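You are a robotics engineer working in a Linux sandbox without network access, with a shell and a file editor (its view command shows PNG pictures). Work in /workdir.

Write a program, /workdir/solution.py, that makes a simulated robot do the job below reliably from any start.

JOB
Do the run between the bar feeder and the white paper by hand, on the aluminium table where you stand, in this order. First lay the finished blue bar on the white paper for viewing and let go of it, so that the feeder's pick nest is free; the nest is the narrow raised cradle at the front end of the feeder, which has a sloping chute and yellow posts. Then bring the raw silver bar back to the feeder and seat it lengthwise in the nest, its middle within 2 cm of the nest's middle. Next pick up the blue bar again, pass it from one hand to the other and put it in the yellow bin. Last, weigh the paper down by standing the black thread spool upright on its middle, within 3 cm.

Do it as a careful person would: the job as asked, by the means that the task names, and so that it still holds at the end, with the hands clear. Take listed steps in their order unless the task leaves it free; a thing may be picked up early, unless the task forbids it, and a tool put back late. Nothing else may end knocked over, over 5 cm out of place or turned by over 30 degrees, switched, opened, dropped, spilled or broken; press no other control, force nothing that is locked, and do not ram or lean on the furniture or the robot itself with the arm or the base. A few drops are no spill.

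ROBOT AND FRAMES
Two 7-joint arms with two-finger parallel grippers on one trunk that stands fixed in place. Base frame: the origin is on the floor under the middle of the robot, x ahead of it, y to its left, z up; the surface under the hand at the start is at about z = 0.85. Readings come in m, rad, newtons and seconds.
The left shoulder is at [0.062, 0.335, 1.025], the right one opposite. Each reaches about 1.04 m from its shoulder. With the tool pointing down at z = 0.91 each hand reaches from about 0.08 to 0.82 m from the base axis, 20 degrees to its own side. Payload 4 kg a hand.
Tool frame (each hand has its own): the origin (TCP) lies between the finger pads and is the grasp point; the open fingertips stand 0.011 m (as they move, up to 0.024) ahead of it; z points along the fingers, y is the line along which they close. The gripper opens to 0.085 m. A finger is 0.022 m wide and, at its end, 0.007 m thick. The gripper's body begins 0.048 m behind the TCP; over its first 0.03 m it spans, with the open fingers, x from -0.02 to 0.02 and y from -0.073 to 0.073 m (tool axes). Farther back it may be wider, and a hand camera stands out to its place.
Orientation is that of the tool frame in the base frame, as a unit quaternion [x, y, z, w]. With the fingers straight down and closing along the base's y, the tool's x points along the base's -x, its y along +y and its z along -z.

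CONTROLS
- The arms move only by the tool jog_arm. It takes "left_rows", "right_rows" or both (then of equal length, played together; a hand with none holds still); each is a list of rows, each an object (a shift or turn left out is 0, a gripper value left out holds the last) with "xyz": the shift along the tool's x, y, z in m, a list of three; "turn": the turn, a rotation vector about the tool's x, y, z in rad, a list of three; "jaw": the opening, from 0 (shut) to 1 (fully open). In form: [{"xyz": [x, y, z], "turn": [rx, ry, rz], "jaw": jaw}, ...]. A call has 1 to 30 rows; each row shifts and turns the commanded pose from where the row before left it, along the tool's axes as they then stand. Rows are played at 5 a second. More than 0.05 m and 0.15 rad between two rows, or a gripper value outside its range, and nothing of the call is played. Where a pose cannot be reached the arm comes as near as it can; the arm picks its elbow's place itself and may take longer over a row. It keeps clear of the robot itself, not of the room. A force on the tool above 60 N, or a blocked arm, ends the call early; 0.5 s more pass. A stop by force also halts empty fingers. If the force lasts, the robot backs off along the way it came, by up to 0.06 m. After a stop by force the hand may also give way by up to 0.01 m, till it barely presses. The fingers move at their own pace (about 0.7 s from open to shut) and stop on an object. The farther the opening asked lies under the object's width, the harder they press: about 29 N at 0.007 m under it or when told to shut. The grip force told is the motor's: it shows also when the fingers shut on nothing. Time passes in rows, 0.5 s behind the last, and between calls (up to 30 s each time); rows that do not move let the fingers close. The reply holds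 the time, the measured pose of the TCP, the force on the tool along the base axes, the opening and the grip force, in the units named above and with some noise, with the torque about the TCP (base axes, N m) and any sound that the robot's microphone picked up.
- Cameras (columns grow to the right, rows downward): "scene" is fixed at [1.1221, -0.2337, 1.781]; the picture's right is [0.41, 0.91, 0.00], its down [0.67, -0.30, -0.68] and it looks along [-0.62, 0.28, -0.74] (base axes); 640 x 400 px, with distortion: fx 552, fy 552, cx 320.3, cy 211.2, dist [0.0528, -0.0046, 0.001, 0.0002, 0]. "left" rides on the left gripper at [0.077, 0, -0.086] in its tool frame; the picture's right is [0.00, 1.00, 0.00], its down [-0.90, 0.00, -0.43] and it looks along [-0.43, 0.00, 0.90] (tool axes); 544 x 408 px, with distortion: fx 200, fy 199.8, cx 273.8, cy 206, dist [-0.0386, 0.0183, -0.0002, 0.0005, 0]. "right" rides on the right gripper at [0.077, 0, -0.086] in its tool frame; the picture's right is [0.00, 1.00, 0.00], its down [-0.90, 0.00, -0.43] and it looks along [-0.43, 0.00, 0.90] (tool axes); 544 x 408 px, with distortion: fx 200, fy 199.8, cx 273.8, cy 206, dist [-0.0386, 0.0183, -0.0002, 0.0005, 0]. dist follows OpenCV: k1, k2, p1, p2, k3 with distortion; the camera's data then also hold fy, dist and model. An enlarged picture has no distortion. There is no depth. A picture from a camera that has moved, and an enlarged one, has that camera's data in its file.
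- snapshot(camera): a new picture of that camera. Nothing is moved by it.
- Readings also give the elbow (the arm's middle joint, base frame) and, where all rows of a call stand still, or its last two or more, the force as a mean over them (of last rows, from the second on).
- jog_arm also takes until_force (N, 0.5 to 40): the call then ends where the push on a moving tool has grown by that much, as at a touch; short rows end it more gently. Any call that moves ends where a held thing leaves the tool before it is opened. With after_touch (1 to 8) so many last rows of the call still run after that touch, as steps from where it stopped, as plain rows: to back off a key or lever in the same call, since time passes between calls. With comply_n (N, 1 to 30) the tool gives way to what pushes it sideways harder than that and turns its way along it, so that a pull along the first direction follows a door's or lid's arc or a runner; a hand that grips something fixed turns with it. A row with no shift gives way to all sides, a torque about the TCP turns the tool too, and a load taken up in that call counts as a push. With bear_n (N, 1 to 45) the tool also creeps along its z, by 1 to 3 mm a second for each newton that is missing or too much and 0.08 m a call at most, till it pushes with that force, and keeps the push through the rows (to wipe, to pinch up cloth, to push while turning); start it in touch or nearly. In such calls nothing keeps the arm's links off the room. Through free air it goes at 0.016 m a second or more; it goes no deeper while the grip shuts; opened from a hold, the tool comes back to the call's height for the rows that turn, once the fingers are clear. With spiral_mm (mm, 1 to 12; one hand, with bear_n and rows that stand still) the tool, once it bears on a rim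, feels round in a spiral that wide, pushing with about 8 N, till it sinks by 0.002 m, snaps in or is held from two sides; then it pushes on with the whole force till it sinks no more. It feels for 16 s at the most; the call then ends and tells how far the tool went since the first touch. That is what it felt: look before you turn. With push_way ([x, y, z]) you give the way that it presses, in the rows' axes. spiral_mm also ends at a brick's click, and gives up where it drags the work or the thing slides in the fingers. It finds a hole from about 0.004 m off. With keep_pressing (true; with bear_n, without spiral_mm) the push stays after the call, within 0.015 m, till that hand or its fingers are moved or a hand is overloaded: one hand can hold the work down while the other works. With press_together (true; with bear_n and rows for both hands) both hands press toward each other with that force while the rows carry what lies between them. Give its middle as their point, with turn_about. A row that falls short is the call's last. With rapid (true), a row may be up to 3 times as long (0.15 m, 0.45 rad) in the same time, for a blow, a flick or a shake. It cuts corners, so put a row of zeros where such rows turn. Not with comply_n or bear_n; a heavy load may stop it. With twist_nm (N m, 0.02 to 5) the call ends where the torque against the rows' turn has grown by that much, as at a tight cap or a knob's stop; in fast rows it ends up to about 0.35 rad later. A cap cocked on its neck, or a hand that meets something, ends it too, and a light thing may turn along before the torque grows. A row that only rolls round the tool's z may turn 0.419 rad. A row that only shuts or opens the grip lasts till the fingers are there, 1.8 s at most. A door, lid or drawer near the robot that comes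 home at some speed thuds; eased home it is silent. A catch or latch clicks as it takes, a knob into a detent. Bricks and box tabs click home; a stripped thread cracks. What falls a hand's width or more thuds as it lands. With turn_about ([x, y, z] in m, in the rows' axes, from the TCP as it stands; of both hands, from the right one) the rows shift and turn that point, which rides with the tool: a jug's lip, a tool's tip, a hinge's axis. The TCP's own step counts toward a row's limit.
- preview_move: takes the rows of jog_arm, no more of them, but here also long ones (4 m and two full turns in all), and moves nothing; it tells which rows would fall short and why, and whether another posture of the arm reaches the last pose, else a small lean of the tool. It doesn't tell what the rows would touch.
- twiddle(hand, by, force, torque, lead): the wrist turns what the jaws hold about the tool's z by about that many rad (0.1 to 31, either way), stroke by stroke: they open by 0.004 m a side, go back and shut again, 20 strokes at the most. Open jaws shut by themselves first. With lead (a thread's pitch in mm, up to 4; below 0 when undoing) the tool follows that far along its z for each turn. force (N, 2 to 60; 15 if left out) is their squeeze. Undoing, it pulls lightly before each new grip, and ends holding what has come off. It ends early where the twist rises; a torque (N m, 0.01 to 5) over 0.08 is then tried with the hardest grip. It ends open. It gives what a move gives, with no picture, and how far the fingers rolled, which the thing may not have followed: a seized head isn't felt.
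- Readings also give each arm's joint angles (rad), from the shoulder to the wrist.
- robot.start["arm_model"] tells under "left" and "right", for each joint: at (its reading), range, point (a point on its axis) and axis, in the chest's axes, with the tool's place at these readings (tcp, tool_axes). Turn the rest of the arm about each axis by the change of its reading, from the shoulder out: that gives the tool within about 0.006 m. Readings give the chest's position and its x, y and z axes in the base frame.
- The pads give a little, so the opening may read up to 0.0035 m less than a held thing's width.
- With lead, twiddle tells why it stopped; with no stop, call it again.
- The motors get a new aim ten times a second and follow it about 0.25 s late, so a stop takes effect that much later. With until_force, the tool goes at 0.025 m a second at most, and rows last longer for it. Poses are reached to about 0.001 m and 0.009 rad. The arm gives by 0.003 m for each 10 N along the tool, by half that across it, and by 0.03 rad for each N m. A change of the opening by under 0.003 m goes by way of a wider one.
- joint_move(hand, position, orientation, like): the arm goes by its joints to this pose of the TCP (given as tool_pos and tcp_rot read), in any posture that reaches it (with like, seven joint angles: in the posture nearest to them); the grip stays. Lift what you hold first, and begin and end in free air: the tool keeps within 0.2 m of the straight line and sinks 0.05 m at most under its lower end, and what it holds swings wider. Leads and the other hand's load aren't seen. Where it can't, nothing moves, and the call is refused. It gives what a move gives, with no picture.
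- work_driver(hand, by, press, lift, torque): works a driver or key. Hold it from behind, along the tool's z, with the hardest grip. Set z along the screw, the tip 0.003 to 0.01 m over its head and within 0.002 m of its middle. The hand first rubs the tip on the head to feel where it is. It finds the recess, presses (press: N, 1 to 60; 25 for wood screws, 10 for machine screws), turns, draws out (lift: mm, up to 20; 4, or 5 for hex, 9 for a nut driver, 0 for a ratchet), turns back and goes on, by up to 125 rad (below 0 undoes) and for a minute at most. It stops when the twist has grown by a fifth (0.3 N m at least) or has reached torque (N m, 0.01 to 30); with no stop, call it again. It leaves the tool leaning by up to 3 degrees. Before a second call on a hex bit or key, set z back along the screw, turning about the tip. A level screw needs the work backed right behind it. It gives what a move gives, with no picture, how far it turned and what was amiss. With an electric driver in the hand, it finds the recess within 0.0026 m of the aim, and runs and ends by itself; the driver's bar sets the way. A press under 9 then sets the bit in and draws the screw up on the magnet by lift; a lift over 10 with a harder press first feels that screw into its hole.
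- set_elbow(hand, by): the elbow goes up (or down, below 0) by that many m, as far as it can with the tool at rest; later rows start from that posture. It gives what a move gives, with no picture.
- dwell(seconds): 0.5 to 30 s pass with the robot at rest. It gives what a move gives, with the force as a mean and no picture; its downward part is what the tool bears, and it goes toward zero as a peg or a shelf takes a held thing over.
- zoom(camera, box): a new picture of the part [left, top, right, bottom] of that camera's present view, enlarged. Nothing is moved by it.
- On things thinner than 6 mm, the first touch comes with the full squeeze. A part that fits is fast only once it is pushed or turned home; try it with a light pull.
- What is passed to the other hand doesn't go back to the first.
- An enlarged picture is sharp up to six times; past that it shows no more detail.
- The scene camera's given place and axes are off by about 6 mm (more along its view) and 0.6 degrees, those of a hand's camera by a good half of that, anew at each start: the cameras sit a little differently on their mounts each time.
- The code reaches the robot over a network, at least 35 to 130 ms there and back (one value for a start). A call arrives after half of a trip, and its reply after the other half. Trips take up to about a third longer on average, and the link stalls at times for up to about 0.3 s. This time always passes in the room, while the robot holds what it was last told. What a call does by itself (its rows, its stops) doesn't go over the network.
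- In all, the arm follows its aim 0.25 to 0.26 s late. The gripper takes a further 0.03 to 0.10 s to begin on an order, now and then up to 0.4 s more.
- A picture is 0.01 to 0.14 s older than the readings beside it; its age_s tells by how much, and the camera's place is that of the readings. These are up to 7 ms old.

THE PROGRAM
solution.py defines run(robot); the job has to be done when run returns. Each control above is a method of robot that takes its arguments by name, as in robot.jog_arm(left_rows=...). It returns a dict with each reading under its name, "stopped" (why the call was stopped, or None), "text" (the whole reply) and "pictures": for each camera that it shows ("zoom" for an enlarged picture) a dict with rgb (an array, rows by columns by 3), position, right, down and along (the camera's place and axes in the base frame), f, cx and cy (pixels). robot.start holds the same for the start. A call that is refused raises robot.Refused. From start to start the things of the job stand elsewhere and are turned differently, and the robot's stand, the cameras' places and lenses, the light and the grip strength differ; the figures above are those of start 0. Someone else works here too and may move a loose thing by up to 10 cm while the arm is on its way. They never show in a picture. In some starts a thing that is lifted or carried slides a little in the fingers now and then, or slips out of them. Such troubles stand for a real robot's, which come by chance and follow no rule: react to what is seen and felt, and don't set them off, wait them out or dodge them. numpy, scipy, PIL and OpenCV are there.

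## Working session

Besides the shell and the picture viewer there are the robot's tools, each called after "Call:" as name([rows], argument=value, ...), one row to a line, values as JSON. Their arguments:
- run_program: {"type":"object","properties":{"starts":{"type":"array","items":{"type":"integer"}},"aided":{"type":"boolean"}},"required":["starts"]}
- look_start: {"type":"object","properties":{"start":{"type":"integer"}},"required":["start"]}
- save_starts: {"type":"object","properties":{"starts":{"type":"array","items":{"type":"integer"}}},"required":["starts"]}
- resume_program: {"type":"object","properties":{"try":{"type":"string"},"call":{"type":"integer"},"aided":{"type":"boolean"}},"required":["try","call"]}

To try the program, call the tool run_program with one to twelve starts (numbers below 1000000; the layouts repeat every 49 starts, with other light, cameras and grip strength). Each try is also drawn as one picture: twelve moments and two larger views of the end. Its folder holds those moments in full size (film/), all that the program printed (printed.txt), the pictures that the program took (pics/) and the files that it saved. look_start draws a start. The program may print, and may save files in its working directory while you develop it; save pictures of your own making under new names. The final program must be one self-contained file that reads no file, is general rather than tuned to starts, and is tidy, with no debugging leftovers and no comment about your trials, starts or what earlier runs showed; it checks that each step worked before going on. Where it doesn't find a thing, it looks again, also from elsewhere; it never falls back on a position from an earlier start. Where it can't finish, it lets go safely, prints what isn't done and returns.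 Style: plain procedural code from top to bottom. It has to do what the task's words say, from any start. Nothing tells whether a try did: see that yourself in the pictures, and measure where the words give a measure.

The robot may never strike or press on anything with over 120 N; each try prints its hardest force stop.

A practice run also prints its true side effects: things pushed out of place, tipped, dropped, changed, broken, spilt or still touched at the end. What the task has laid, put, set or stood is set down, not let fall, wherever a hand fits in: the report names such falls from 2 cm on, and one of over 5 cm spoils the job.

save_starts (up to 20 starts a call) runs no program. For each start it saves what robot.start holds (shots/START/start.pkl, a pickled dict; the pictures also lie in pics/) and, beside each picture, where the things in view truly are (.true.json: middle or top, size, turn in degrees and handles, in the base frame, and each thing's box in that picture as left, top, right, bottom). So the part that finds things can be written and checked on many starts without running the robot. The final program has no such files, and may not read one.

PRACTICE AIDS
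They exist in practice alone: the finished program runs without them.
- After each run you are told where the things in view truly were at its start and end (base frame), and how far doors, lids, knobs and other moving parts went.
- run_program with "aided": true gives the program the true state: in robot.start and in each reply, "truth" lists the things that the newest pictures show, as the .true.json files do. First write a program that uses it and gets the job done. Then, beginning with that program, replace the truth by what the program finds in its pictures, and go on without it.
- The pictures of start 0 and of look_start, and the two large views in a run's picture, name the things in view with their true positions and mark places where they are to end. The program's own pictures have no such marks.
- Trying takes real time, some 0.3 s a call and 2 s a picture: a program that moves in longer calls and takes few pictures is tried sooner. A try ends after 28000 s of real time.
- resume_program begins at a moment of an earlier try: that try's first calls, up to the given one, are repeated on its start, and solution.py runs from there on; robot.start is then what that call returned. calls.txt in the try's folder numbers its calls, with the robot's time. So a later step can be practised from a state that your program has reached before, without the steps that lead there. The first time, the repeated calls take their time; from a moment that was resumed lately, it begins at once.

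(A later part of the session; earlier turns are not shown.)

```bash
cd /workdir && sed -n 1,420p solution.py
```

```text
"""Blue bar to the paper, raw bar into the nest, blue bar by handover to the bin, spool on the paper.

Poses are 4 x 4 matrices in the base frame. Shapes are written in millimetres and used in metres.
A solid is (pose, half sizes, corner radius); the hand is a set of balls.
"""
import heapq
import itertools

import cv2
import numpy as np
from scipy.optimize import least_squares
from scipy.spatial.transform import Rotation

MM = 0.001
TABLE = 0.85
UP = np.array([0.0, 0.0, 1.0])
DOWN = np.diag([1.0, -1.0, -1.0])
FULL_OPENING = 0.085
PINCH = np.array([0.0, 0.0, 0.014])  # where the fingertips hold a bar, in the tool frame
WRIST_BACK, UPPER_ARM, FOREARM, ARM_RADIUS = 0.3095, 0.4208, 0.3143, 0.07
FULL_SPAN = 0.724  # from shoulder to wrist; any more and the elbow may lock straight
OTHER = {"left": "right", "right": "left"}
SHOULDER = {"left": np.array([0.062, 0.335, 1.025]), "right": np.array([0.062, -0.335, 1.025])}

BARS = ("blue bar", "raw bar")
BAR, CHAMFER = np.array([52.5, 12.5, 12.5]) * MM, 1.7 * MM
PAPER = np.array([108.0, 139.7, 0.0]) * MM
SPOOL_RADIUS = {"black spool": 35.5 * MM, "white spool": 28.5 * MM}
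SPOOL_HEIGHT = 90 * MM
BIN_FLOOR, OVER_BIN = 4 * MM, 136 * MM
NEST_HEIGHT = 76 * MM
NEST_SLOPE = np.radians(38)

# For each thing to be carried: its width, the openings to take and to leave it with, and how far the empty hand
# and the loaded hand draw away from where it rests.
WIDTH = {"blue bar": 0.025, "raw bar": 0.025, "black spool": 0.071}
OPENINGS = {"blue bar": (0.033, 0.041, 0.052), "raw bar": (0.033, 0.041, 0.052), "black spool": (FULL_OPENING,)}
RELEASE = {"blue bar": 0.04, "raw bar": 0.04, "black spool": FULL_OPENING}
HOVER = {"blue bar": 0.05, "raw bar": 0.05, "black spool": 0.075}
LIFT = {"blue bar": 0.045, "raw bar": 0.045, "black spool": 0.056}

# Feeder parts as (x0, x1, y0, y1, z0, z1) from the middle of a seated bar; x runs along the nest.
FEEDER_LEVEL = {
    "end stop": (-65, -54.5, -19.5, 16, -76, 24.5),
    "beam": (-65, 195, -25, 22, -76, -35),
    "web": (-54, 195, -8, 18, -35, -20),
    "near rail": (35, 51, 22, 228, -76, -58),
    "far rail": (185, 201, 22, 228, -76, -58),
    "near strut": (43, 53, 133, 149, -58, 112),
    "near post": (37, 47, 196, 216, -58, 125),
    "far post": (189, 199, 196, 216, -58, 125),
    "near post head": (37, 47, 188, 226, 125, 184),
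    "far post head": (189, 199, 188, 226, 125, 184),
    "cover": (196, 480, -25, 44, -76, 40.5),
    "room wall": (-900, 900, 311, 400, -900, 900),
    "side desk": (-300, 900, -1500, -940, -900, 400),
}
FEEDER_HULL = (-80, 480, -55, 240, -76, 130)
TABLE_TOP = (-450, 500, -890, 311, -76, 400)
# The same for the parts that follow the slope: y runs up the chute, z stands out of it.
FEEDER_SLOPED = {
    "floor": (-54, 195, -17.7, 12.7, -19, -12.7),
    "flap": (-54, -19.4, 13, 33, -17, -12.9),
    "near lip": (-54, -19.4, -17.6, -12.6, -12.7, 3.6),
    "far lip": (17, 180, -17.6, -12.6, -12.7, 3.6),
    "ram": (180, 196, -12, 12, -12, 11),
    "chute": (53.5, 182.5, 13, 252, -19, -12.7),
    "near chute wall": (53.5, 63, 16, 252, -12.7, 10.8),
    "far chute wall": (173, 182.5, 16, 252, -12.7, 10.8),
    "near sensor": (-41.5, -31.5, -39, -17.6, -7.5, 2.5),
    "far sensor": (132, 142, -39, -17.6, -7.5, 2.5),
}
# The bin, from the middle of its base; its low front is at +x.
BIN_PARTS = {
    "back": (-117.5, -110, -75, 75, 0, 125),
    "back lip": (-117.5, -101, -75, 75, 105, 125),
    "front": (109, 116, -75, 75, 0, 80),
    "one corner": (112, 117.5, 61, 75, 0, 125),
    "other corner": (112, 117.5, -75, -61, 0, 125),
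    "one side": (-117.5, 117.5, 71, 75, 0, 125),
    "other side": (-117.5, 117.5, -75, -71, 0, 125),
    "one foot": (-117.5, 117.5, 68.5, 75, 0, 70),
    "other foot": (-117.5, 117.5, -75, -68.5, 0, 70),
}
# A hand as an obstacle to the other, in its tool frame.
HAND_PARTS = {
    "fingers": (-11.5, 11.5, -42, 42, -25, 24),
    "links": (-20, 20, -73, 73, -100, -18),
    "body": (-46, 46, -46, 46, -350, -55),
    "camera": (-56, 101, -48, 48, -165, -72),
}
PALM = (-19, 19, -40, 40, -100, -53)


class Trouble(Exception):
    """Something didn't go as planned; the step may be tried again."""


# ---------------------------------------------------------------- geometry

def make_pose(position=(0.0, 0.0, 0.0), rotation=None):
    position = np.asarray(position, float)
    rotation = np.eye(3) if rotation is None else rotation
    pose = np.zeros(np.broadcast_shapes(position.shape[:-1], rotation.shape[:-2]) + (4, 4))
    pose[..., :3, :3], pose[..., :3, 3], pose[..., 3, 3] = rotation, position, 1.0
    return pose


def turn(vector):
    return Rotation.from_rotvec(np.reshape(vector, (-1, 3))).as_matrix().reshape(np.shape(vector) + (3,))


def turn_vector(rotation):
    return Rotation.from_matrix(rotation).as_rotvec()


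def about(axis, angle):
    return turn(np.multiply.outer(angle, np.eye(3)["xyz".index(axis)]))


def unit(vector):
    return vector / np.maximum(np.linalg.norm(vector, axis=-1, keepdims=True), 1e-12)


def wrap(angle):
    return (angle + np.pi) % (2 * np.pi) - np.pi


def grid(*values):
    return [axis.ravel().astype(float) for axis in np.meshgrid(*values, indexing="ij")]


def flat_pose(x, y, z, yaw):
    return make_pose(np.stack(np.broadcast_arrays(x, y, z), -1), about("z", yaw))


def yaw_of(pose):
    return np.arctan2(pose[..., 1, 0], pose[..., 0, 0])


def shifted(pose, shift):
    pose = pose.copy()
    pose[..., :3, 3] += shift
    return pose


def apply(pose, points):
    return points @ np.swapaxes(pose[..., :3, :3], -1, -2) + pose[..., None, :3, 3]


def corners(half):
    return np.array(list(itertools.product((-1, 1), repeat=3))) * half


def ring(radius, height, count=24):
    angle = np.arange(count) * 2 * np.pi / count
    return np.column_stack([radius * np.cos(angle), radius * np.sin(angle), np.full(count, height)])


def part_solids(pose, parts):
    limits = [np.reshape(part, (3, 2)) * MM for part in parts]
    return [(pose @ make_pose(box.mean(1)), (box[:, 1] - box[:, 0]) / 2, 0.0) for box in limits]


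def seat_of(feeder):
    return feeder @ make_pose(rotation=about("x", NEST_SLOPE))


def resting_height(name):
    return SPOOL_HEIGHT / 2 if name in SPOOL_RADIUS else BAR[2]


def solids_of(name, pose):
    if name == "feeder":
        return part_solids(pose, FEEDER_LEVEL.values()) + part_solids(seat_of(pose), FEEDER_SLOPED.values())
    if name == "bin":
        return part_solids(pose, BIN_PARTS.values())
    if name in SPOOL_RADIUS:
        thread = (pose @ make_pose([0, 0, -5 * MM]), np.array([0, 0, SPOOL_HEIGHT / 2 - 5 * MM]), SPOOL_RADIUS[name])
        return [thread, (pose, np.array([0, 0, SPOOL_HEIGHT / 2]), 14 * MM)]
    return [] if name == "paper" else [(pose, BAR, 0.0)]


TABLE_SOLID = (make_pose([1.0, 0.0, TABLE - 0.5]), np.array([2.0, 2.0, 0.5]), 0.0)


def obstacles(world, without=None):
    """The solids of all that stands on the table."""
    return [solid for name, pose in world["things"].items() if name != without for solid in solids_of(name, pose)]


def over_table(world, points, margin):
    pose, half, _ = part_solids(world["things"]["feeder"], [TABLE_TOP])[0]
    return np.all(np.abs((points - pose[:3, 3]) @ pose[:3, :2]) < half[:2] - margin, -1)


def distance_to(solid, points):
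    """From each of a list of points to the solid; zero or less inside it."""
    pose, half, radius = solid
    local = pose[:3, :3].T.astype(np.float32) @ (points - pose[:3, 3].astype(np.float32)).T
    x, y, z = np.maximum(np.abs(local) - half[:, None].astype(np.float32), 0)
    return np.sqrt(np.maximum(np.sqrt(x * x + y * y) - radius, 0) ** 2 + z * z)


def clearance(poses, balls, solids):
    """The least gap, up to 40 mm, between the solids and the balls carried to each of a list of poses."""
    gap = np.full(len(poses), 40 * MM)
    for first in range(0, len(poses), 300):
        points = apply(poses[first:first + 300], balls[:, :3]).reshape(-1, 3).astype(np.float32)
        middle, spread = points.mean(0, keepdims=True), np.linalg.norm(points - points.mean(0), axis=1).max()
        for solid in solids:
            if distance_to(solid, middle)[0] < spread + 0.12:
                near = (distance_to(solid, points).reshape(-1, len(balls)) - balls[:, 3]).min(1)
                gap[first:first + 300] = np.minimum(gap[first:first + 300], near)
    return gap


def hidden(eye, points, solids, slack=1.5 * MM):
    """Which points have one of the solids between them and the eye."""
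    blocked = np.zeros(len(points), bool)
    length = np.linalg.norm(points - eye, axis=1)
    for pose, half, radius in solids:
        size = half + [0.9 * radius, 0.9 * radius, 0] - 0.2 * MM
        origin = (eye - pose[:3, 3]) @ pose[:3, :3]
        way = unit(points - eye) @ pose[:3, :3] + 1e-12
        first, second = (-size - origin) / way, (size - origin) / way
        enter, leave = np.minimum(first, second).max(1), np.maximum(first, second).min(1)
        blocked |= (enter < leave) & (enter > 0) & (enter < length - slack)
    return blocked


# ---------------------------------------------------------------- the hand and the arm

def fingertip(opening):
    """How far the fingertips stand ahead of the TCP; they swing on links 57.5 mm long."""
    return np.sqrt(0.0575 ** 2 - (opening / 2 - 0.0055) ** 2) - 0.033


def hand_balls(opening):
    """The hand as rows of (x, y, z, radius) in the tool frame."""
    inner, tip = opening / 2 / MM, fingertip(opening) / MM
    driver = np.interp(inner, [0, 21, 42.5], [-62, -71, -87])
    bones = [((-7.5, -2.5, 2.5, 7.5), (inner + 3.75, tip - 3.5), (inner + 3.75, tip - 34), 7, 3.75),
             ((-3.5, 3.5), (inner + 10, tip - 11), (inner + 10, tip - 40), 5, 4),
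             ((-6, 6), (inner + 23, tip - 50), (60, driver), 5, 8),
             ((-12.5, 0, 12.5), (inner + 7, tip - 47), (13, -74), 5, 7),
             ((-8, 8), (9, -57), (9, -57), 1, 12),
             ((0,), (19, -76), (19, -95), 2, 23)]
    balls = [(x, side * y, z, radius) for xs, first, last, count, radius in bones
             for x in xs for side in (-1, 1) for y, z in np.linspace(first, last, count)]
    balls += [(0, 0, z, 39) for z in (-120, -145, -170)] + [(0, 0, z, 48) for z in range(-200, -331, -32)]
    balls += [(80, 0, -95, 21), (55, 0, -112, 9), (-38, 0, -90, 18), (-38, 0, -106, 18)]
    balls += [(57, y, -147, 16) for y in (-32, -11, 11, 32)]
    return np.array(balls) * MM


def body_balls(name):
    """A bar or spool as balls in its own frame."""
    if name in SPOOL_RADIUS:
        points = np.vstack([ring(SPOOL_RADIUS[name] - 8 * MM, z * MM, 14) for z in (-37, -17, 3, 25)])
        return np.column_stack([points, np.full(len(points), 8 * MM)])
    x, y, z = grid(np.linspace(-47.5, 47.5, 12), (-7.5, 7.5), (-7.5, 7.5))
    return np.column_stack([x, y, z, np.full(len(x), 5)]) * MM


def swing_of(axis):
    """The shortest turn from straight down to this direction, as a rotation vector."""
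    return unit(np.cross(-UP, axis)) * np.arccos(np.clip(-axis[..., 2:], -1, 1))


def wrist_of(poses):
    return poses[..., :3, 3] - WRIST_BACK * poses[..., :3, 2]


def bearing_of(hand, poses):
    way = poses[..., :3, 3] - SHOULDER[hand]
    return np.arctan2(way[..., 1], way[..., 0])


def twist_of(hand, poses):
    """The tool's roll, zero with the camera turned away from the shoulder; the last joint ends near pi."""
    level = np.swapaxes(turn(swing_of(poses[..., :3, 2])), -1, -2) @ poses[..., :3, :3]
    return wrap(yaw_of(level) - bearing_of(hand, poses))


def strain(hand, poses):
    """Zero for easy poses, growing toward the arm's limits, infinite beyond them."""
    way = wrist_of(poses) - SHOULDER[hand]
    span = np.linalg.norm(way, axis=-1, keepdims=True)
    along = np.clip((span ** 2 + UPPER_ARM ** 2 - FOREARM ** 2) / (2 * span), 0, UPPER_ARM)
    raised = unit(UP - unit(way) * unit(way)[..., 2:])
    elbow = unit(way) * along + raised * np.sqrt(UPPER_ARM ** 2 - along ** 2)
    forearm, fingers = unit(way - elbow), poses[..., :3, 2]
    bend = np.arccos(np.clip(np.sum(forearm * fingers, -1), -1, 1))
    fold = np.sum(np.cross(unit(np.cross(UP, way)), forearm) * fingers, -1)
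    roll = np.arccos(np.clip(np.sum(unit(np.cross(fingers, forearm)) * poses[..., :3, 1], -1), -1, 1))
    load = np.stack([1 + (span[..., 0] - FULL_SPAN) / 0.038, (0.36 - span[..., 0]) / 0.07, (bend - 1.8) / 0.2,
                     (0.5 - fold) / 0.8, (np.abs(twist_of(hand, poses)) - 1.7) / 0.9,
                     (0.2 - wrist_of(poses)[..., 0]) / 0.1, (0.25 - np.hypot(way[..., 0], way[..., 1])) / 0.08,
                     (fingers[..., 2] + 0.6) / 0.4, (roll - 2.3) / 0.6 * (bend > 0.5)])
    return np.where(load.max(0) > 1, np.inf, np.sum(np.maximum(load, 0) ** 2, 0))


def arm_at(world, hand, angles):
    """At these joint angles: a point on each joint's axis, these axes, and the tool's pose."""
    model = world["robot"].start["arm_model"][hand]
    points, axes = np.array(model["point"])[..., None], np.array(model["axis"])
    turns = turn(axes * (angles - model["at"])[:, None])
    links = [make_pose(world["reply"]["chest position"], np.transpose(world["reply"]["chest axes"]))]
    for joint in make_pose((points - turns @ points)[..., 0], turns):
        links.append(links[-1] @ joint)
    tool, links = links[-1] @ make_pose(model["tcp"], np.transpose(model["tool_axes"])), np.array(links[:-1])
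    return (links[:, :3, :3] @ points)[..., 0] + links[:, :3, 3], (links[:, :3, :3] @ axes[..., None])[..., 0], tool


def arm_along(world, hand, path):
    """The joint angles and the links' gap to the room along the path; the arm goes with the least joint motion."""
    angles, links = [np.array(world["reply"][hand + "_joint angles"])], []
    for pose in [*path, path[-1]]:
        points, axes, tool = arm_at(world, hand, angles[-1])
        rates = np.hstack([np.cross(axes, tool[:3, 3] - points), axes])
        error = np.r_[(pose - tool)[:3, 3], turn_vector(pose[:3, :3] @ tool[:3, :3].T)]
        angles.append(angles[-1] + rates @ np.linalg.solve(rates.T @ rates + 1e-4 * np.eye(6), error))
        links += [(points[1] + points[3]) / 2, points[3], (points[3] + points[5]) / 2]
    gaps = clearance(make_pose(links), np.array([[0, 0, 0, ARM_RADIUS]]), obstacles(world))
    return np.array(angles[:-1]), gaps.reshape(-1, 3).min(1)


def leaning_pose(position, lean, heading=0.0):
    """The tool pointing down, then leant outward along the heading, with the camera on top."""
    return make_pose(position, about("z", heading) @ about("y", -lean) @ DOWN)


def path_between(hand, first, last, step, step_turn):
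    """Poses along a straight line, eased at both ends, that never roll the last joint through its end."""
    ends = np.array([first, last])
    swing = swing_of(ends[:, :3, 2])
    roll = twist_of(hand, ends) + bearing_of(hand, ends)
    size = max(np.linalg.norm(last[:3, 3] - first[:3, 3]) / step,
               (np.linalg.norm(swing[1] - swing[0]) + abs(roll[1] - roll[0])) / step_turn)
    pace = np.r_[0.4, np.ones(int(size)), 0.4] if size > 0.8 else np.ones(1)
    share = np.cumsum(pace) / pace.sum()
    rotation = turn(swing[0] + np.outer(share, swing[1] - swing[0])) @ about("z", roll[0] + share * (roll[1] - roll[0]))
    return make_pose(first[:3, 3] + np.outer(share, last[:3, 3] - first[:3, 3]), rotation @ DOWN)


def path_through(hand, poses, step, step_turn):
    """Poses along the lines from each pose to the next, drawn in where they would stretch the arm too far."""
    legs = [(first, last) for first, last in zip(poses, poses[1:]) if not np.allclose(first, last)] or [poses[-2:]]
    path = np.concatenate([path_between(hand, first, last, step, step_turn) for first, last in legs])
    way = wrist_of(path) - SHOULDER[hand]
    return shifted(path, unit(way) * np.minimum(FULL_SPAN + MM - np.linalg.norm(way, axis=1, keepdims=True), 0))


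def tool_pose(world, hand):
    reply = world["reply"]
    return make_pose(reply[hand + "_tool_pos"], Rotation.from_quat(reply[hand + "_tcp_rot"]).as_matrix())


def opening_of(world, hand):
    return float(np.clip(world["reply"][hand + "_opening"], 0, FULL_OPENING))


def held_pose(world, hand):
    return tool_pose(world, hand) @ np.linalg.inv(world["held"][hand][1])


def load_balls(world, hand):
    """The hand with what it holds."""
    balls = hand_balls(opening_of(world, hand))
    if hand in world["held"]:
        name, grip = world["held"][hand]
        body = body_balls(name)
        balls = np.vstack([balls, np.column_stack([apply(np.linalg.inv(grip), body[:, :3]), body[:, 3]])])
    return balls


# ---------------------------------------------------------------- pictures

def camera_pose(world, camera):
    if camera in SHOULDER:
        return tool_pose(world, camera) @ world["mount"][camera]
    picture = world["robot"].start["pictures"][camera]
    axes = np.column_stack([picture["right"], picture["down"], picture["along"]])
    return make_pose(picture["position"], Rotation.from_matrix(axes).as_matrix())


def project(view, points):
    local = (points - view["pose"][:3, 3]) @ view["pose"][:3, :3]
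    return local[..., :2] / np.maximum(local[..., 2:], 1e-3) * view["f"] + view["centre"]


def rays(view, pixels):
    flat = (np.asarray(pixels, float) - view["centre"]) / view["f"]
    return unit(np.concatenate([flat, np.ones_like(flat[..., :1])], -1) @ view["pose"][:3, :3].T)


def make_view(world, camera, picture):
    """A picture without distortion, with the camera's pose and a mask of what the hands leave free."""
    rgb = np.ascontiguousarray(picture["rgb"], np.uint8)
    height, width = rgb.shape[:2]
    free = np.ones((height, width), np.uint8)
    if picture.get("dist") is not None:
        lens = np.array([[picture["f"], 0, picture["cx"]], [0, picture["fy"], picture["cy"]], [0, 0, 1]], float)
        ideal = lens.copy()
        ideal[1, 1] = picture["f"]
        maps = cv2.initUndistortRectifyMap(lens, np.array(picture["dist"], float), None, ideal, (width, height),
                                           cv2.CV_32FC1)
        rgb = cv2.remap(rgb, *maps, cv2.INTER_CUBIC, borderMode=cv2.BORDER_REPLICATE)
        free = cv2.remap(free, *maps, cv2.INTER_NEAREST)
    view = {"camera": camera, "rgb": rgb, "f": float(picture["f"]), "centre": np.array([picture["cx"], picture["cy"]]),
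            "pose": camera_pose(world, camera), "maps": {}}
    pixels = np.stack(np.meshgrid(np.arange(1.5, width, 4), np.arange(1.5, height, 4)), -1)
    way = rays(view, pixels).astype(np.float32)
    for hand in SHOULDER:
        balls = load_balls(world, hand)
        offset = apply(tool_pose(world, hand), balls[:, :3]) - view["pose"][:3, 3]
        span, radius = np.linalg.norm(offset, axis=1), balls[:, 3] + 2 * MM
        keep = (span > radius + 0.01) & ((hand != camera) | (balls[:, 2] > -0.08))
        covered = (way @ unit(offset[keep]).T.astype(np.float32) > np.sqrt(1 - (radius / span)[keep] ** 2)).any(-1)
```

Call:
run_program(starts=[77,78,79,40,41,42,43,44,45,46,47,48], aided=false)

```text
start 77: the program ran to its end; ended at 722 s after 267 calls; force stops 0; side effects: none; picture: runs/023_start77/film.png
truly, at the start (base frame, m): finished anodised bar middle [0.839, 0.203, 0.862], turned -104.0 degrees; sheet of paper middle [0.668, -0.048, 0.85]; raw aluminium bar middle [0.352, 0.089, 0.862], turned -90.0 degrees; bar feeder middle [0.968, 0.382, 0.981], turned -90.0 degrees; done bin top [0.594, -0.347, 0.854], turned 109.0 degrees; thread spool middle [0.545, 0.283, 0.895], turned -32.0 degrees; part-used thread spool middle [0.42, 0.255, 0.895], turned -90.0 degrees
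truly, at the end (base frame, m): finished anodised bar middle [0.593, -0.34, 0.866], turned 159.0 degrees; sheet of paper middle [0.667, -0.055, 0.85]; raw aluminium bar middle [0.766, 0.287, 0.926], turned -90.0 degrees; bar feeder middle [0.968, 0.382, 0.981], turned -90.0 degrees; done bin top [0.594, -0.347, 0.854], turned 109.0 degrees; thread spool middle [0.667, -0.053, 0.895], turned -10.0 degrees; part-used thread spool middle [0.42, 0.255, 0.895], turned -90.0 degrees; yellow parts bin middle [0.594, -0.347, 0.912], turned 109.0 degrees; computer plug middle [0.38, -0.7, 0.838], turned -90.0 degrees
truly, parts that move: feeder ram slides from 0 (shut) to 124 (open) mm: 0 at the start, 0 to 0 on the way, 0 at the end
Done: find the things on the table.
Trouble: the blue bar slipped out of the left hand.
Done: lay the blue bar on the paper.
Done: seat the raw bar in the nest.
Trouble: the blue bar slipped out of the left hand.
Trouble: the blue bar slipped out of the left hand.
Trouble: the blue bar slipped out of the right hand.
Done: pass the blue bar to the other hand and put it in the bin.
Trouble: the black spool has been moved.
Trouble: the black spool slipped out of the left hand.
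Done: stand the black spool on the paper.

start 78: the program ran to its end; ended at 456 s after 161 calls; force stops 0; side effects: none; picture: runs/023_start78/film.png
truly, at the start (base frame, m): finished anodised bar middle [0.761, 0.187, 0.926], turned -90.0 degrees; sheet of paper middle [0.668, -0.148, 0.85]; raw aluminium bar middle [0.37, 0.009, 0.862], turned -90.0 degrees; bar feeder middle [0.968, 0.282, 0.981], turned -90.0 degrees; done bin top [0.478, -0.501, 0.854], turned -144.0 degrees; thread spool middle [0.504, 0.395, 0.895], turned -146.0 degrees; part-used thread spool middle [0.36, 0.13, 0.895], turned -90.0 degrees
truly, at the end (base frame, m): finished anodised bar middle [0.468, -0.507, 0.866], turned 52.0 degrees; sheet of paper middle [0.669, -0.148, 0.85]; raw aluminium bar middle [0.766, 0.187, 0.926], turned -90.0 degrees; bar feeder middle [0.968, 0.282, 0.981], turned -90.0 degrees; done bin top [0.478, -0.501, 0.854], turned -144.0 degrees; thread spool middle [0.671, -0.148, 0.895], turned 54.0 degrees; yellow parts bin middle [0.478, -0.501, 0.912], turned -144.0 degrees; part-used thread spool middle [0.36, 0.13, 0.895], turned -90.0 degrees
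truly, parts that move: feeder ram slides from 0 (shut) to 124 (open) mm: 0 at the start, 0 to 0 on the way, 0 at the end; main switch turns from 0 (shut) to 90 (open) degrees: 90 at the start, 90 to 90 on the way, 90 at the end
Done: find the things on the table.
Done: lay the blue bar on the paper.
Done: seat the raw bar in the nest.
Done: pass the blue bar to the other hand and put it in the bin.
Done: stand the black spool on the paper.

start 79: the program ran to its end; ended at 541 s after 210 calls; force stops 0; side effects: none; picture: runs/023_start79/film.png
truly, at the start (base frame, m): finished anodised bar middle [0.761, 0.187, 0.926], turned -90.0 degrees; sheet of paper middle [0.668, -0.148, 0.85]; raw aluminium bar middle [0.508, 0.119, 0.862], turned -90.0 degrees; bar feeder middle [0.968, 0.282, 0.981], turned -90.0 degrees; done bin top [0.578, -0.461, 0.854], turned -40.0 degrees; thread spool middle [0.518, 0.296, 0.895], turned -114.0 degrees; part-used thread spool middle [0.369, 0.13, 0.895], turned -90.0 degrees
truly, at the end (base frame, m): finished anodised bar middle [0.578, -0.46, 0.866], turned 21.0 degrees; sheet of paper middle [0.659, -0.141, 0.85]; raw aluminium bar middle [0.763, 0.187, 0.926], turned -90.0 degrees; bar feeder middle [0.968, 0.282, 0.981], turned -90.0 degrees; done bin top [0.578, -0.461, 0.854], turned -40.0 degrees; thread spool middle [0.669, -0.14, 0.895], turned 136.0 degrees; yellow parts bin middle [0.578, -0.461, 0.912], turned -40.0 degrees; part-used thread spool middle [0.369, 0.13, 0.895], turned -90.0 degrees
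truly, parts that move: feeder ram slides from 0 (shut) to 124 (open) mm: 0 at the start, 0 to 0 on the way, 0 at the end; main switch turns from 0 (shut) to 90 (open) degrees: 90 at the start, 90 to 90 on the way, 90 at the end
Done: find the things on the table.
Done: lay the blue bar on the paper.
Trouble: the raw bar has been moved.
Done: seat the raw bar in the nest.
Done: pass the blue bar to the other hand and put it in the bin.
Trouble: the black spool slipped out of the left hand.
Trouble: the black spool slipped out of the left hand.
Done: stand the black spool on the paper.

start 40: the program ran to its end; ended at 416 s after 152 calls; force stops 0; side effects: none; picture: runs/023_start40/film.png
truly, at the start (base frame, m): finished anodised bar middle [0.732, 0.154, 0.862], turned 103.0 degrees; sheet of paper middle [0.668, -0.098, 0.85]; raw aluminium bar middle [0.409, 0.096, 0.862], turned -90.0 degrees; bar feeder middle [0.968, 0.332, 0.981], turned -90.0 degrees; done bin top [0.688, -0.427, 0.854], turned 91.0 degrees; thread spool middle [0.491, 0.437, 0.895], turned 175.0 degrees; part-used thread spool middle [0.328, 0.18, 0.895], turned -90.0 degrees
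truly, at the end (base frame, m): finished anodised bar middle [0.689, -0.439, 0.866], turned -129.0 degrees; sheet of paper middle [0.669, -0.098, 0.85]; raw aluminium bar middle [0.768, 0.237, 0.926], turned -90.0 degrees; bar feeder middle [0.968, 0.332, 0.981], turned -90.0 degrees; done bin top [0.688, -0.427, 0.854], turned 91.0 degrees; thread spool middle [0.669, -0.1, 0.896], turned 20.0 degrees; part-used thread spool middle [0.328, 0.18, 0.895], turned -90.0 degrees; yellow parts bin middle [0.688, -0.427, 0.912], turned 91.0 degrees; computer plug middle [0.38, -0.75, 0.838], turned -90.0 degrees
truly, parts that move: feeder ram slides from 0 (shut) to 124 (open) mm: 0 at the start, 0 to 0 on the way, 0 at the end
Done: find the things on the table.
Done: lay the blue bar on the paper.
Done: seat the raw bar in the nest.
Done: pass the blue bar to the other hand and put it in the bin.
Done: stand the black spool on the paper.

start 41: the program ran to its end; ended at 557 s after 215 calls; force stops 0; side effects: none; picture: runs/023_start41/film.png
truly, at the start (base frame, m): finished anodised bar middle [0.761, 0.287, 0.926], turned -90.0 degrees; sheet of paper middle [0.668, -0.048, 0.85]; raw aluminium bar middle [0.555, 0.155, 0.862], turned -90.0 degrees; bar feeder middle [0.968, 0.382, 0.981], turned -90.0 degrees; done bin top [0.621, -0.488, 0.854], turned 102.0 degrees; thread spool middle [0.612, 0.313, 0.895], turned -87.0 degrees; part-used thread spool middle [0.361, 0.23, 0.895], turned -90.0 degrees
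truly, at the end (base frame, m): finished anodised bar middle [0.595, -0.515, 0.866], turned -119.0 degrees; sheet of paper middle [0.67, -0.05, 0.85]; raw aluminium bar middle [0.768, 0.287, 0.926], turned 90.0 degrees; bar feeder middle [0.968, 0.382, 0.981], turned -90.0 degrees; done bin top [0.621, -0.488, 0.854], turned 102.0 degrees; thread spool middle [0.67, -0.05, 0.895], turned 144.0 degrees; part-used thread spool middle [0.361, 0.23, 0.895], turned -90.0 degrees; yellow parts bin middle [0.621, -0.488, 0.912], turned 102.0 degrees; computer plug middle [0.38, -0.7, 0.838], turned -90.0 degrees
truly, parts that move: feeder ram slides from 0 (shut) to 124 (open) mm: 0 at the start, 0 to 0 on the way, 0 at the end; main switch turns from 0 (shut) to 90 (open) degrees: 90 at the start, 90 to 90 on the way, 90 at the end; escape key slides from 0 (shut) to 3 (open) mm: -0 at the start, -0 to -0 on the way, -0 at the end; f-one key slides from 0 (shut) to 3 (open) mm: -0 at the start, -0 to -0 on the way, -0 at the end; f-two key slides from 0 (shut) to 3 (open) mm: -0 at the start, -0 to -0 on the way, -0 at the end
Done: find the things on the table.
Done: lay the blue bar on the paper.
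Trouble: the raw bar slipped out of the left hand.
Done: seat the raw bar in the nest.
Done: pass the blue bar to the other hand and put it in the bin.
Trouble: the black spool has been moved.
Trouble: the black spool slipped out of the left hand.
Done: stand the black spool on the paper.

start 42: the program ran to its end; ended at 395 s after 149 calls; force stops 0; side effects: none; picture: runs/023_start42/film.png
truly, at the start (base frame, m): finished anodised bar middle [0.748, 0.219, 0.862], turned -73.0 degrees; sheet of paper middle [0.668, -0.048, 0.85]; raw aluminium bar middle [0.418, 0.113, 0.862], turned -90.0 degrees; bar feeder middle [0.968, 0.382, 0.981], turned -90.0 degrees; done bin top [0.429, -0.426, 0.854], turned 137.0 degrees; thread spool middle [0.607, 0.404, 0.895], turned 67.0 degrees; part-used thread spool middle [0.366, 0.23, 0.895], turned -90.0 degrees
truly, at the end (base frame, m): finished anodised bar middle [0.43, -0.425, 0.866], turned -103.0 degrees; sheet of paper middle [0.667, -0.048, 0.85]; raw aluminium bar middle [0.768, 0.287, 0.926], turned -90.0 degrees; bar feeder middle [0.968, 0.382, 0.981], turned -90.0 degrees; done bin top [0.429, -0.426, 0.854], turned 137.0 degrees; thread spool middle [0.669, -0.047, 0.895], turned 1.0 degrees; yellow parts bin middle [0.429, -0.426, 0.912], turned 137.0 degrees; part-used thread spool middle [0.366, 0.23, 0.895], turned -90.0 degrees; computer plug middle [0.38, -0.7, 0.838], turned -90.0 degrees
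truly, parts that move: feeder ram slides from 0 (shut) to 124 (open) mm: 0 at the start, 0 to 0 on the way, 0 at the end; main switch turns from 0 (shut) to 90 (open) degrees: 90 at the start, 90 to 90 on the way, 90 at the end
Done: find the things on the table.
Done: lay the blue bar on the paper.
Done: seat the raw bar in the nest.
Done: pass the blue bar to the other hand and put it in the bin.
Done: stand the black spool on the paper.

start 43: the program ran to its end; ended at 579 s after 226 calls; force stops 0; side effects: none; picture: runs/023_start43/film.png
truly, at the start (base frame, m): finished anodised bar middle [0.761, 0.237, 0.926], turned -90.0 degrees; sheet of paper middle [0.668, -0.098, 0.85]; raw aluminium bar middle [0.444, 0.081, 0.862], turned -90.0 degrees; bar feeder middle [0.968, 0.332, 0.981], turned -90.0 degrees; done bin top [0.543, -0.431, 0.854], turned -64.0 degrees; thread spool middle [0.652, 0.417, 0.895], turned -1.0 degrees; part-used thread spool middle [0.42, 0.199, 0.895], turned -90.0 degrees
truly, at the end (base frame, m): finished anodised bar middle [0.54, -0.417, 0.866], turned -87.0 degrees; sheet of paper middle [0.66, -0.096, 0.85]; raw aluminium bar middle [0.768, 0.237, 0.926], turned -90.0 degrees; bar feeder middle [0.968, 0.332, 0.981], turned -90.0 degrees; done bin top [0.543, -0.431, 0.854], turned -64.0 degrees; thread spool middle [0.65, -0.099, 0.895], turned -113.0 degrees; part-used thread spool middle [0.42, 0.199, 0.895], turned -90.0 degrees; yellow parts bin middle [0.543, -0.431, 0.912], turned -64.0 degrees
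truly, parts that move: feeder ram slides from 0 (shut) to 124 (open) mm: 0 at the start, 0 to 0 on the way, 0 at the end; main switch turns from 0 (shut) to 90 (open) degrees: 90 at the start, 90 to 90 on the way, 90 at the end
Done: find the things on the table.
Done: lay the blue bar on the paper.
Trouble: the raw bar has been moved.
Trouble: the raw bar slipped out of the left hand.
Done: seat the raw bar in the nest.
Done: pass the blue bar to the other hand and put it in the bin.
Trouble: the black spool slipped out of the left hand.
Trouble: the black spool slipped out of the left hand.
Done: stand the black spool on the paper.

start 44: the program ran to its end; ended at 984 s after 368 calls; force stops 0; side effects: none; picture: runs/023_start44/film.png
truly, at the start (base frame, m): finished anodised bar middle [0.759, 0.211, 0.862], turned 154.0 degrees; sheet of paper middle [0.668, -0.198, 0.85]; raw aluminium bar middle [0.681, -0.039, 0.862], turned -90.0 degrees; bar feeder middle [0.968, 0.232, 0.981], turned -90.0 degrees; done bin top [0.413, -0.591, 0.854], turned 14.0 degrees; thread spool middle [0.439, 0.362, 0.895], turned -20.0 degrees; part-used thread spool middle [0.42, 0.112, 0.895], turned -90.0 degrees
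truly, at the end (base frame, m): finished anodised bar middle [0.413, -0.592, 0.866], turned 64.0 degrees; sheet of paper middle [0.668, -0.198, 0.85]; raw aluminium bar middle [0.769, 0.137, 0.926], turned -90.0 degrees; bar feeder middle [0.968, 0.232, 0.981], turned -90.0 degrees; done bin top [0.413, -0.591, 0.854], turned 14.0 degrees; thread spool middle [0.439, 0.362, 0.895], turned -20.0 degrees; yellow parts bin middle [0.413, -0.591, 0.912], turned 14.0 degrees; part-used thread spool middle [0.42, 0.112, 0.895], turned -90.0 degrees
truly, parts that move: feeder ram slides from 0 (shut) to 124 (open) mm: 0 at the start, 0 to 0 on the way, 0 at the end
Done: find the things on the table.
Done: lay the blue bar on the paper.
Done: seat the raw bar in the nest.
Trouble: the blue bar has slid in the fingers.
Trouble: the blue bar has slid in the fingers.
Done: pass the blue bar to the other hand and put it in the bin.
Trouble: the left arm can't get there.
Trouble: the left arm can't get there.
Trouble: the left arm can't get there.
Trouble: the left arm can't get there.
Trouble: the left arm can't get there.
Trouble: the left arm can't get there.
Trouble: the left arm can't get there.
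Trouble: the left arm can't get there.
Trouble: the left arm can't get there.
Trouble: the left arm can't get there.
Trouble: the left arm can't get there.
Trouble: the left arm can't get there.
Trouble: the left arm can't get there.
Trouble: the left arm can't get there.
Trouble: the left arm can't get there.
Trouble: the left arm can't get there.
Not done: stand the black spool on the paper.

start 45: the program ran to its end; ended at 627 s after 230 calls; force stops 0; side effects: none; picture: runs/023_start45/film.png
truly, at the start (base frame, m): finished anodised bar middle [0.792, 0.298, 0.935], turned -6.0 degrees; sheet of paper middle [0.668, -0.048, 0.85]; raw aluminium bar middle [0.558, 0.219, 0.862], turned -90.0 degrees; bar feeder middle [0.968, 0.382, 0.981], turned -90.0 degrees; done bin top [0.504, -0.513, 0.854], turned -80.0 degrees; thread spool middle [0.549, 0.301, 0.895], turned -95.0 degrees; part-used thread spool middle [0.432, 0.23, 0.895], turned -90.0 degrees
truly, at the end (base frame, m): finished anodised bar middle [0.503, -0.516, 0.866], turned -40.0 degrees; sheet of paper middle [0.669, -0.048, 0.85]; raw aluminium bar middle [0.768, 0.287, 0.926], turned -90.0 degrees; bar feeder middle [0.968, 0.382, 0.981], turned -90.0 degrees; done bin top [0.504, -0.513, 0.854], turned -80.0 degrees; thread spool middle [0.669, -0.047, 0.895], turned 153.0 degrees; part-used thread spool middle [0.432, 0.23, 0.895], turned -90.0 degrees; yellow parts bin middle [0.504, -0.513, 0.912], turned -80.0 degrees; computer plug middle [0.38, -0.7, 0.838], turned -90.0 degrees
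truly, parts that move: feeder ram slides from 0 (shut) to 124 (open) mm: 0 at the start, 0 to 0 on the way, 0 at the end; escape key slides from 0 (shut) to 3 (open) mm: -0 at the start, -0 to -0 on the way, -0 at the end; f-one key slides from 0 (shut) to 3 (open) mm: -0 at the start, -0 to -0 on the way, -0 at the end; tilde key slides from 0 (shut) to 3 (open) mm: -0 at the start, -0 to -0 on the way, -0 at the end
Done: find the things on the table.
Done: lay the blue bar on the paper.
Trouble: the raw bar slipped out of the left hand.
Done: seat the raw bar in the nest.
Done: pass the blue bar to the other hand and put it in the bin.
Trouble: the black spool has been moved.
Trouble: the black spool has been moved.
Trouble: the black spool slipped out of the left hand.
Done: stand the black spool on the paper.

start 46: the program ran to its end; ended at 435 s after 152 calls; force stops 0; side effects: none; picture: runs/023_start46/film.png
truly, at the start (base frame, m): finished anodised bar middle [0.726, 0.129, 0.862], turned -81.0 degrees; sheet of paper middle [0.668, -0.098, 0.85]; raw aluminium bar middle [0.535, 0.078, 0.862], turned -90.0 degrees; bar feeder middle [0.968, 0.332, 0.981], turned -90.0 degrees; done bin top [0.475, -0.485, 0.854], turned 97.0 degrees; thread spool middle [0.504, 0.197, 0.895], turned 157.0 degrees; part-used thread spool middle [0.359, 0.18, 0.895], turned -90.0 degrees
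truly, at the end (base frame, m): finished anodised bar middle [0.475, -0.474, 0.866], turned 137.0 degrees; sheet of paper middle [0.668, -0.099, 0.85]; raw aluminium bar middle [0.768, 0.237, 0.926], turned -90.0 degrees; bar feeder middle [0.968, 0.332, 0.981], turned -90.0 degrees; done bin top [0.475, -0.485, 0.854], turned 97.0 degrees; thread spool middle [0.667, -0.095, 0.895], turned 11.0 degrees; yellow parts bin middle [0.475, -0.485, 0.912], turned 97.0 degrees; part-used thread spool middle [0.359, 0.18, 0.895], turned -90.0 degrees
truly, parts that move: feeder ram slides from 0 (shut) to 124 (open) mm: 0 at the start, 0 to 0 on the way, 0 at the end
Done: find the things on the table.
Done: lay the blue bar on the paper.
Done: seat the raw bar in the nest.
Done: pass the blue bar to the other hand and put it in the bin.
Done: stand the black spool on the paper.

start 47: the program ran to its end; ended at 429 s after 151 calls; force stops 0; side effects: none; picture: runs/023_start47/film.png
truly, at the start (base frame, m): finished anodised bar middle [0.761, 0.187, 0.926], turned -90.0 degrees; sheet of paper middle [0.668, -0.148, 0.85]; raw aluminium bar middle [0.411, -0.043, 0.862], turned -90.0 degrees; bar feeder middle [0.968, 0.282, 0.981], turned -90.0 degrees; done bin top [0.649, -0.535, 0.854], turned 25.0 degrees; thread spool middle [0.483, 0.164, 0.895], turned 107.0 degrees; part-used thread spool middle [0.341, 0.13, 0.895], turned -90.0 degrees
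truly, at the end (base frame, m): finished anodised bar middle [0.638, -0.54, 0.866], turned -20.0 degrees; sheet of paper middle [0.668, -0.148, 0.85]; raw aluminium bar middle [0.767, 0.187, 0.926], turned -90.0 degrees; bar feeder middle [0.968, 0.282, 0.981], turned -90.0 degrees; done bin top [0.649, -0.535, 0.854], turned 25.0 degrees; thread spool middle [0.667, -0.147, 0.895], turned 6.0 degrees; part-used thread spool middle [0.341, 0.13, 0.895], turned -90.0 degrees; yellow parts bin middle [0.649, -0.535, 0.912], turned 25.0 degrees
truly, parts that move: feeder ram slides from 0 (shut) to 124 (open) mm: 0 at the start, 0 to 0 on the way, 0 at the end
Done: find the things on the table.
Done: lay the blue bar on the paper.
Done: seat the raw bar in the nest.
Done: pass the blue bar to the other hand and put it in the bin.
Done: stand the black spool on the paper.

start 48: the program ran to its end; ended at 456 s after 167 calls; force stops 0; side effects: none; picture: runs/023_start48/film.png
truly, at the start (base frame, m): finished anodised bar middle [0.679, 0.225, 0.863], turned -42.0 degrees; sheet of paper middle [0.618, 0.052, 0.85]; raw aluminium bar middle [0.429, 0.292, 0.862], turned -90.0 degrees; bar feeder middle [0.918, 0.482, 0.981], turned -90.0 degrees; done bin top [0.578, -0.349, 0.854], turned 83.0 degrees; thread spool middle [0.546, 0.378, 0.895], turned 173.0 degrees; part-used thread spool middle [0.311, 0.33, 0.895], turned -90.0 degrees
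truly, at the end (base frame, m): finished anodised bar middle [0.579, -0.349, 0.866], turned 128.0 degrees; sheet of paper middle [0.618, 0.054, 0.85]; raw aluminium bar middle [0.719, 0.387, 0.926], turned -90.0 degrees; bar feeder middle [0.918, 0.482, 0.981], turned -90.0 degrees; done bin top [0.578, -0.349, 0.854], turned 83.0 degrees; thread spool middle [0.615, 0.052, 0.895], turned 109.0 degrees; part-used thread spool middle [0.311, 0.33, 0.895], turned -90.0 degrees; yellow parts bin middle [0.578, -0.349, 0.912], turned 83.0 degrees; computer plug middle [0.33, -0.6, 0.838], turned -90.0 degrees; desk computer middle [0.723, -0.625, 1.074], turned -90.0 degrees; power lead middle [0.536, -0.601, 0.836]
truly, parts that move: feeder ram slides from 0 (shut) to 124 (open) mm: 0 at the start, 0 to 0 on the way, 0 at the end
Done: find the things on the table.
Done: lay the blue bar on the paper.
Trouble: the raw bar has been moved.
Done: seat the raw bar in the nest.
Done: pass the blue bar to the other hand and put it in the bin.
Done: stand the black spool on the paper.
```

View /workdir/runs/023_start44/film.png

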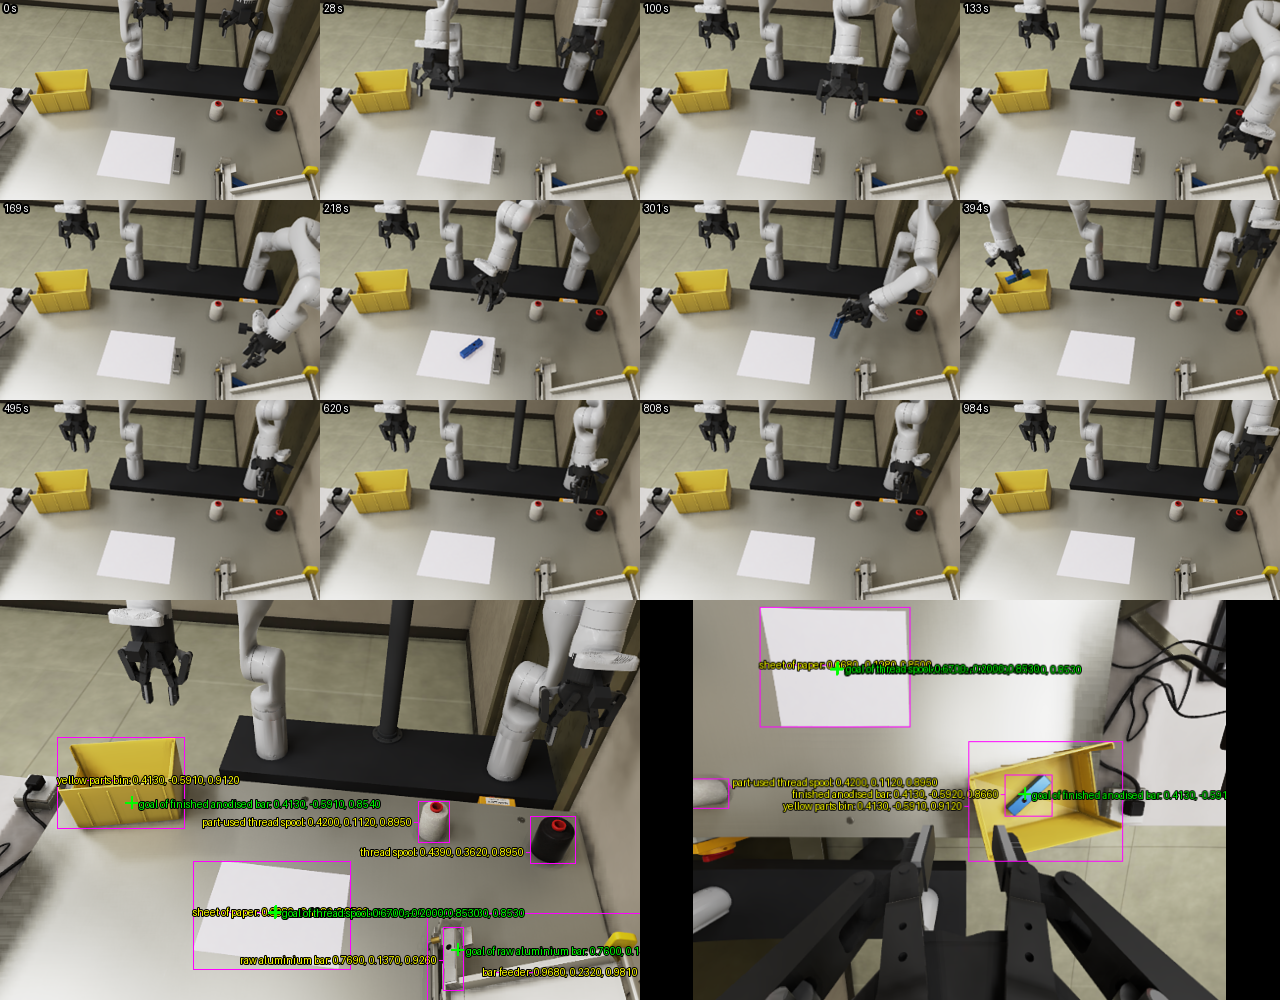

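```bash
cd /workdir && ls runs/023_start44 | head; wc -l runs/023_start44/calls.txt; sed -n 140,260p runs/023_start44/calls.txt | cut -c1-200
```

```text
calls.txt
film
film.png
pics
printed.txt
solution.py
368 runs/023_start44/calls.txt
140 394.0 s jog_arm
141 394.1 s zoom
142 399.7 s snapshot
143 401.6 s jog_arm
144 402.6 s jog_arm
145 409.2 s jog_arm
146 413.1 s jog_arm
147 415.5 s jog_arm
148 416.6 s jog_arm
149 423.2 s jog_arm
150 423.4 s zoom
151 427.4 s jog_arm
152 432.7 s jog_arm
153 432.8 s zoom
154 436.0 s jog_arm
155 436.1 s zoom
156 445.6 s jog_arm
157 446.5 s set_elbow
158 449.0 s jog_arm
159 449.9 s set_elbow
160 453.1 s jog_arm
161 453.9 s set_elbow
162 456.1 s set_elbow
163 458.6 s set_elbow
164 460.9 s set_elbow
165 466.2 s jog_arm
166 466.3 s zoom
167 469.6 s jog_arm
168 469.7 s zoom
169 479.7 s jog_arm
170 480.5 s set_elbow
171 483.2 s jog_arm
172 484.0 s set_elbow
173 486.9 s jog_arm
174 487.8 s set_elbow
175 489.8 s set_elbow
176 492.2 s set_elbow
177 494.8 s set_elbow
178 500.3 s jog_arm
179 500.4 s zoom
180 503.7 s jog_arm
181 503.7 s zoom
182 513.2 s jog_arm
183 514.1 s set_elbow
184 517.1 s jog_arm
185 518.0 s set_elbow
186 521.2 s jog_arm
187 522.1 s set_elbow
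188 524.5 s set_elbow
189 527.2 s set_elbow
190 529.1 s set_elbow
191 534.4 s jog_arm
192 534.5 s zoom
193 537.7 s jog_arm
194 537.8 s zoom
195 548.7 s jog_arm
196 549.6 s set_elbow
197 552.5 s jog_arm
198 553.6 s set_elbow
199 557.0 s jog_arm
200 557.8 s set_elbow
201 560.0 s set_elbow
202 562.7 s set_elbow
203 565.0 s set_elbow
204 570.1 s jog_arm
205 570.1 s zoom
206 573.5 s jog_arm
207 573.5 s zoom
208 584.2 s jog_arm
209 585.1 s set_elbow
210 588.1 s jog_arm
211 589.0 s set_elbow
212 591.8 s jog_arm
213 592.6 s set_elbow
214 595.4 s set_elbow
215 597.9 s set_elbow
216 600.7 s set_elbow
217 606.0 s jog_arm
218 606.0 s zoom
219 609.2 s jog_arm
220 609.2 s zoom
221 620.1 s jog_arm
222 621.0 s set_elbow
223 623.2 s jog_arm
224 624.0 s set_elbow
225 626.5 s jog_arm
226 627.4 s set_elbow
227 629.4 s set_elbow
228 631.5 s set_elbow
229 633.5 s set_elbow
230 638.4 s jog_arm
231 638.5 s zoom
232 641.6 s jog_arm
233 641.7 s zoom
234 650.2 s jog_arm
235 651.1 s set_elbow
236 653.9 s jog_arm
237 654.7 s set_elbow
238 656.9 s jog_arm
239 657.8 s set_elbow
240 660.8 s jog_arm
241 661.7 s set_elbow
242 664.6 s jog_arm
243 665.4 s set_elbow
244 667.4 s set_elbow
245 672.8 s jog_arm
246 672.8 s zoom
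247 676.1 s jog_arm
248 676.1 s zoom
249 686.7 s jog_arm
250 687.6 s set_elbow
251 690.7 s jog_arm
252 691.6 s set_elbow
253 694.1 s jog_arm
254 695.0 s set_elbow
255 698.1 s jog_arm
256 699.0 s set_elbow
257 701.4 s jog_arm
258 702.2 s set_elbow
259 704.4 s set_elbow
260 709.5 s jog_arm
```

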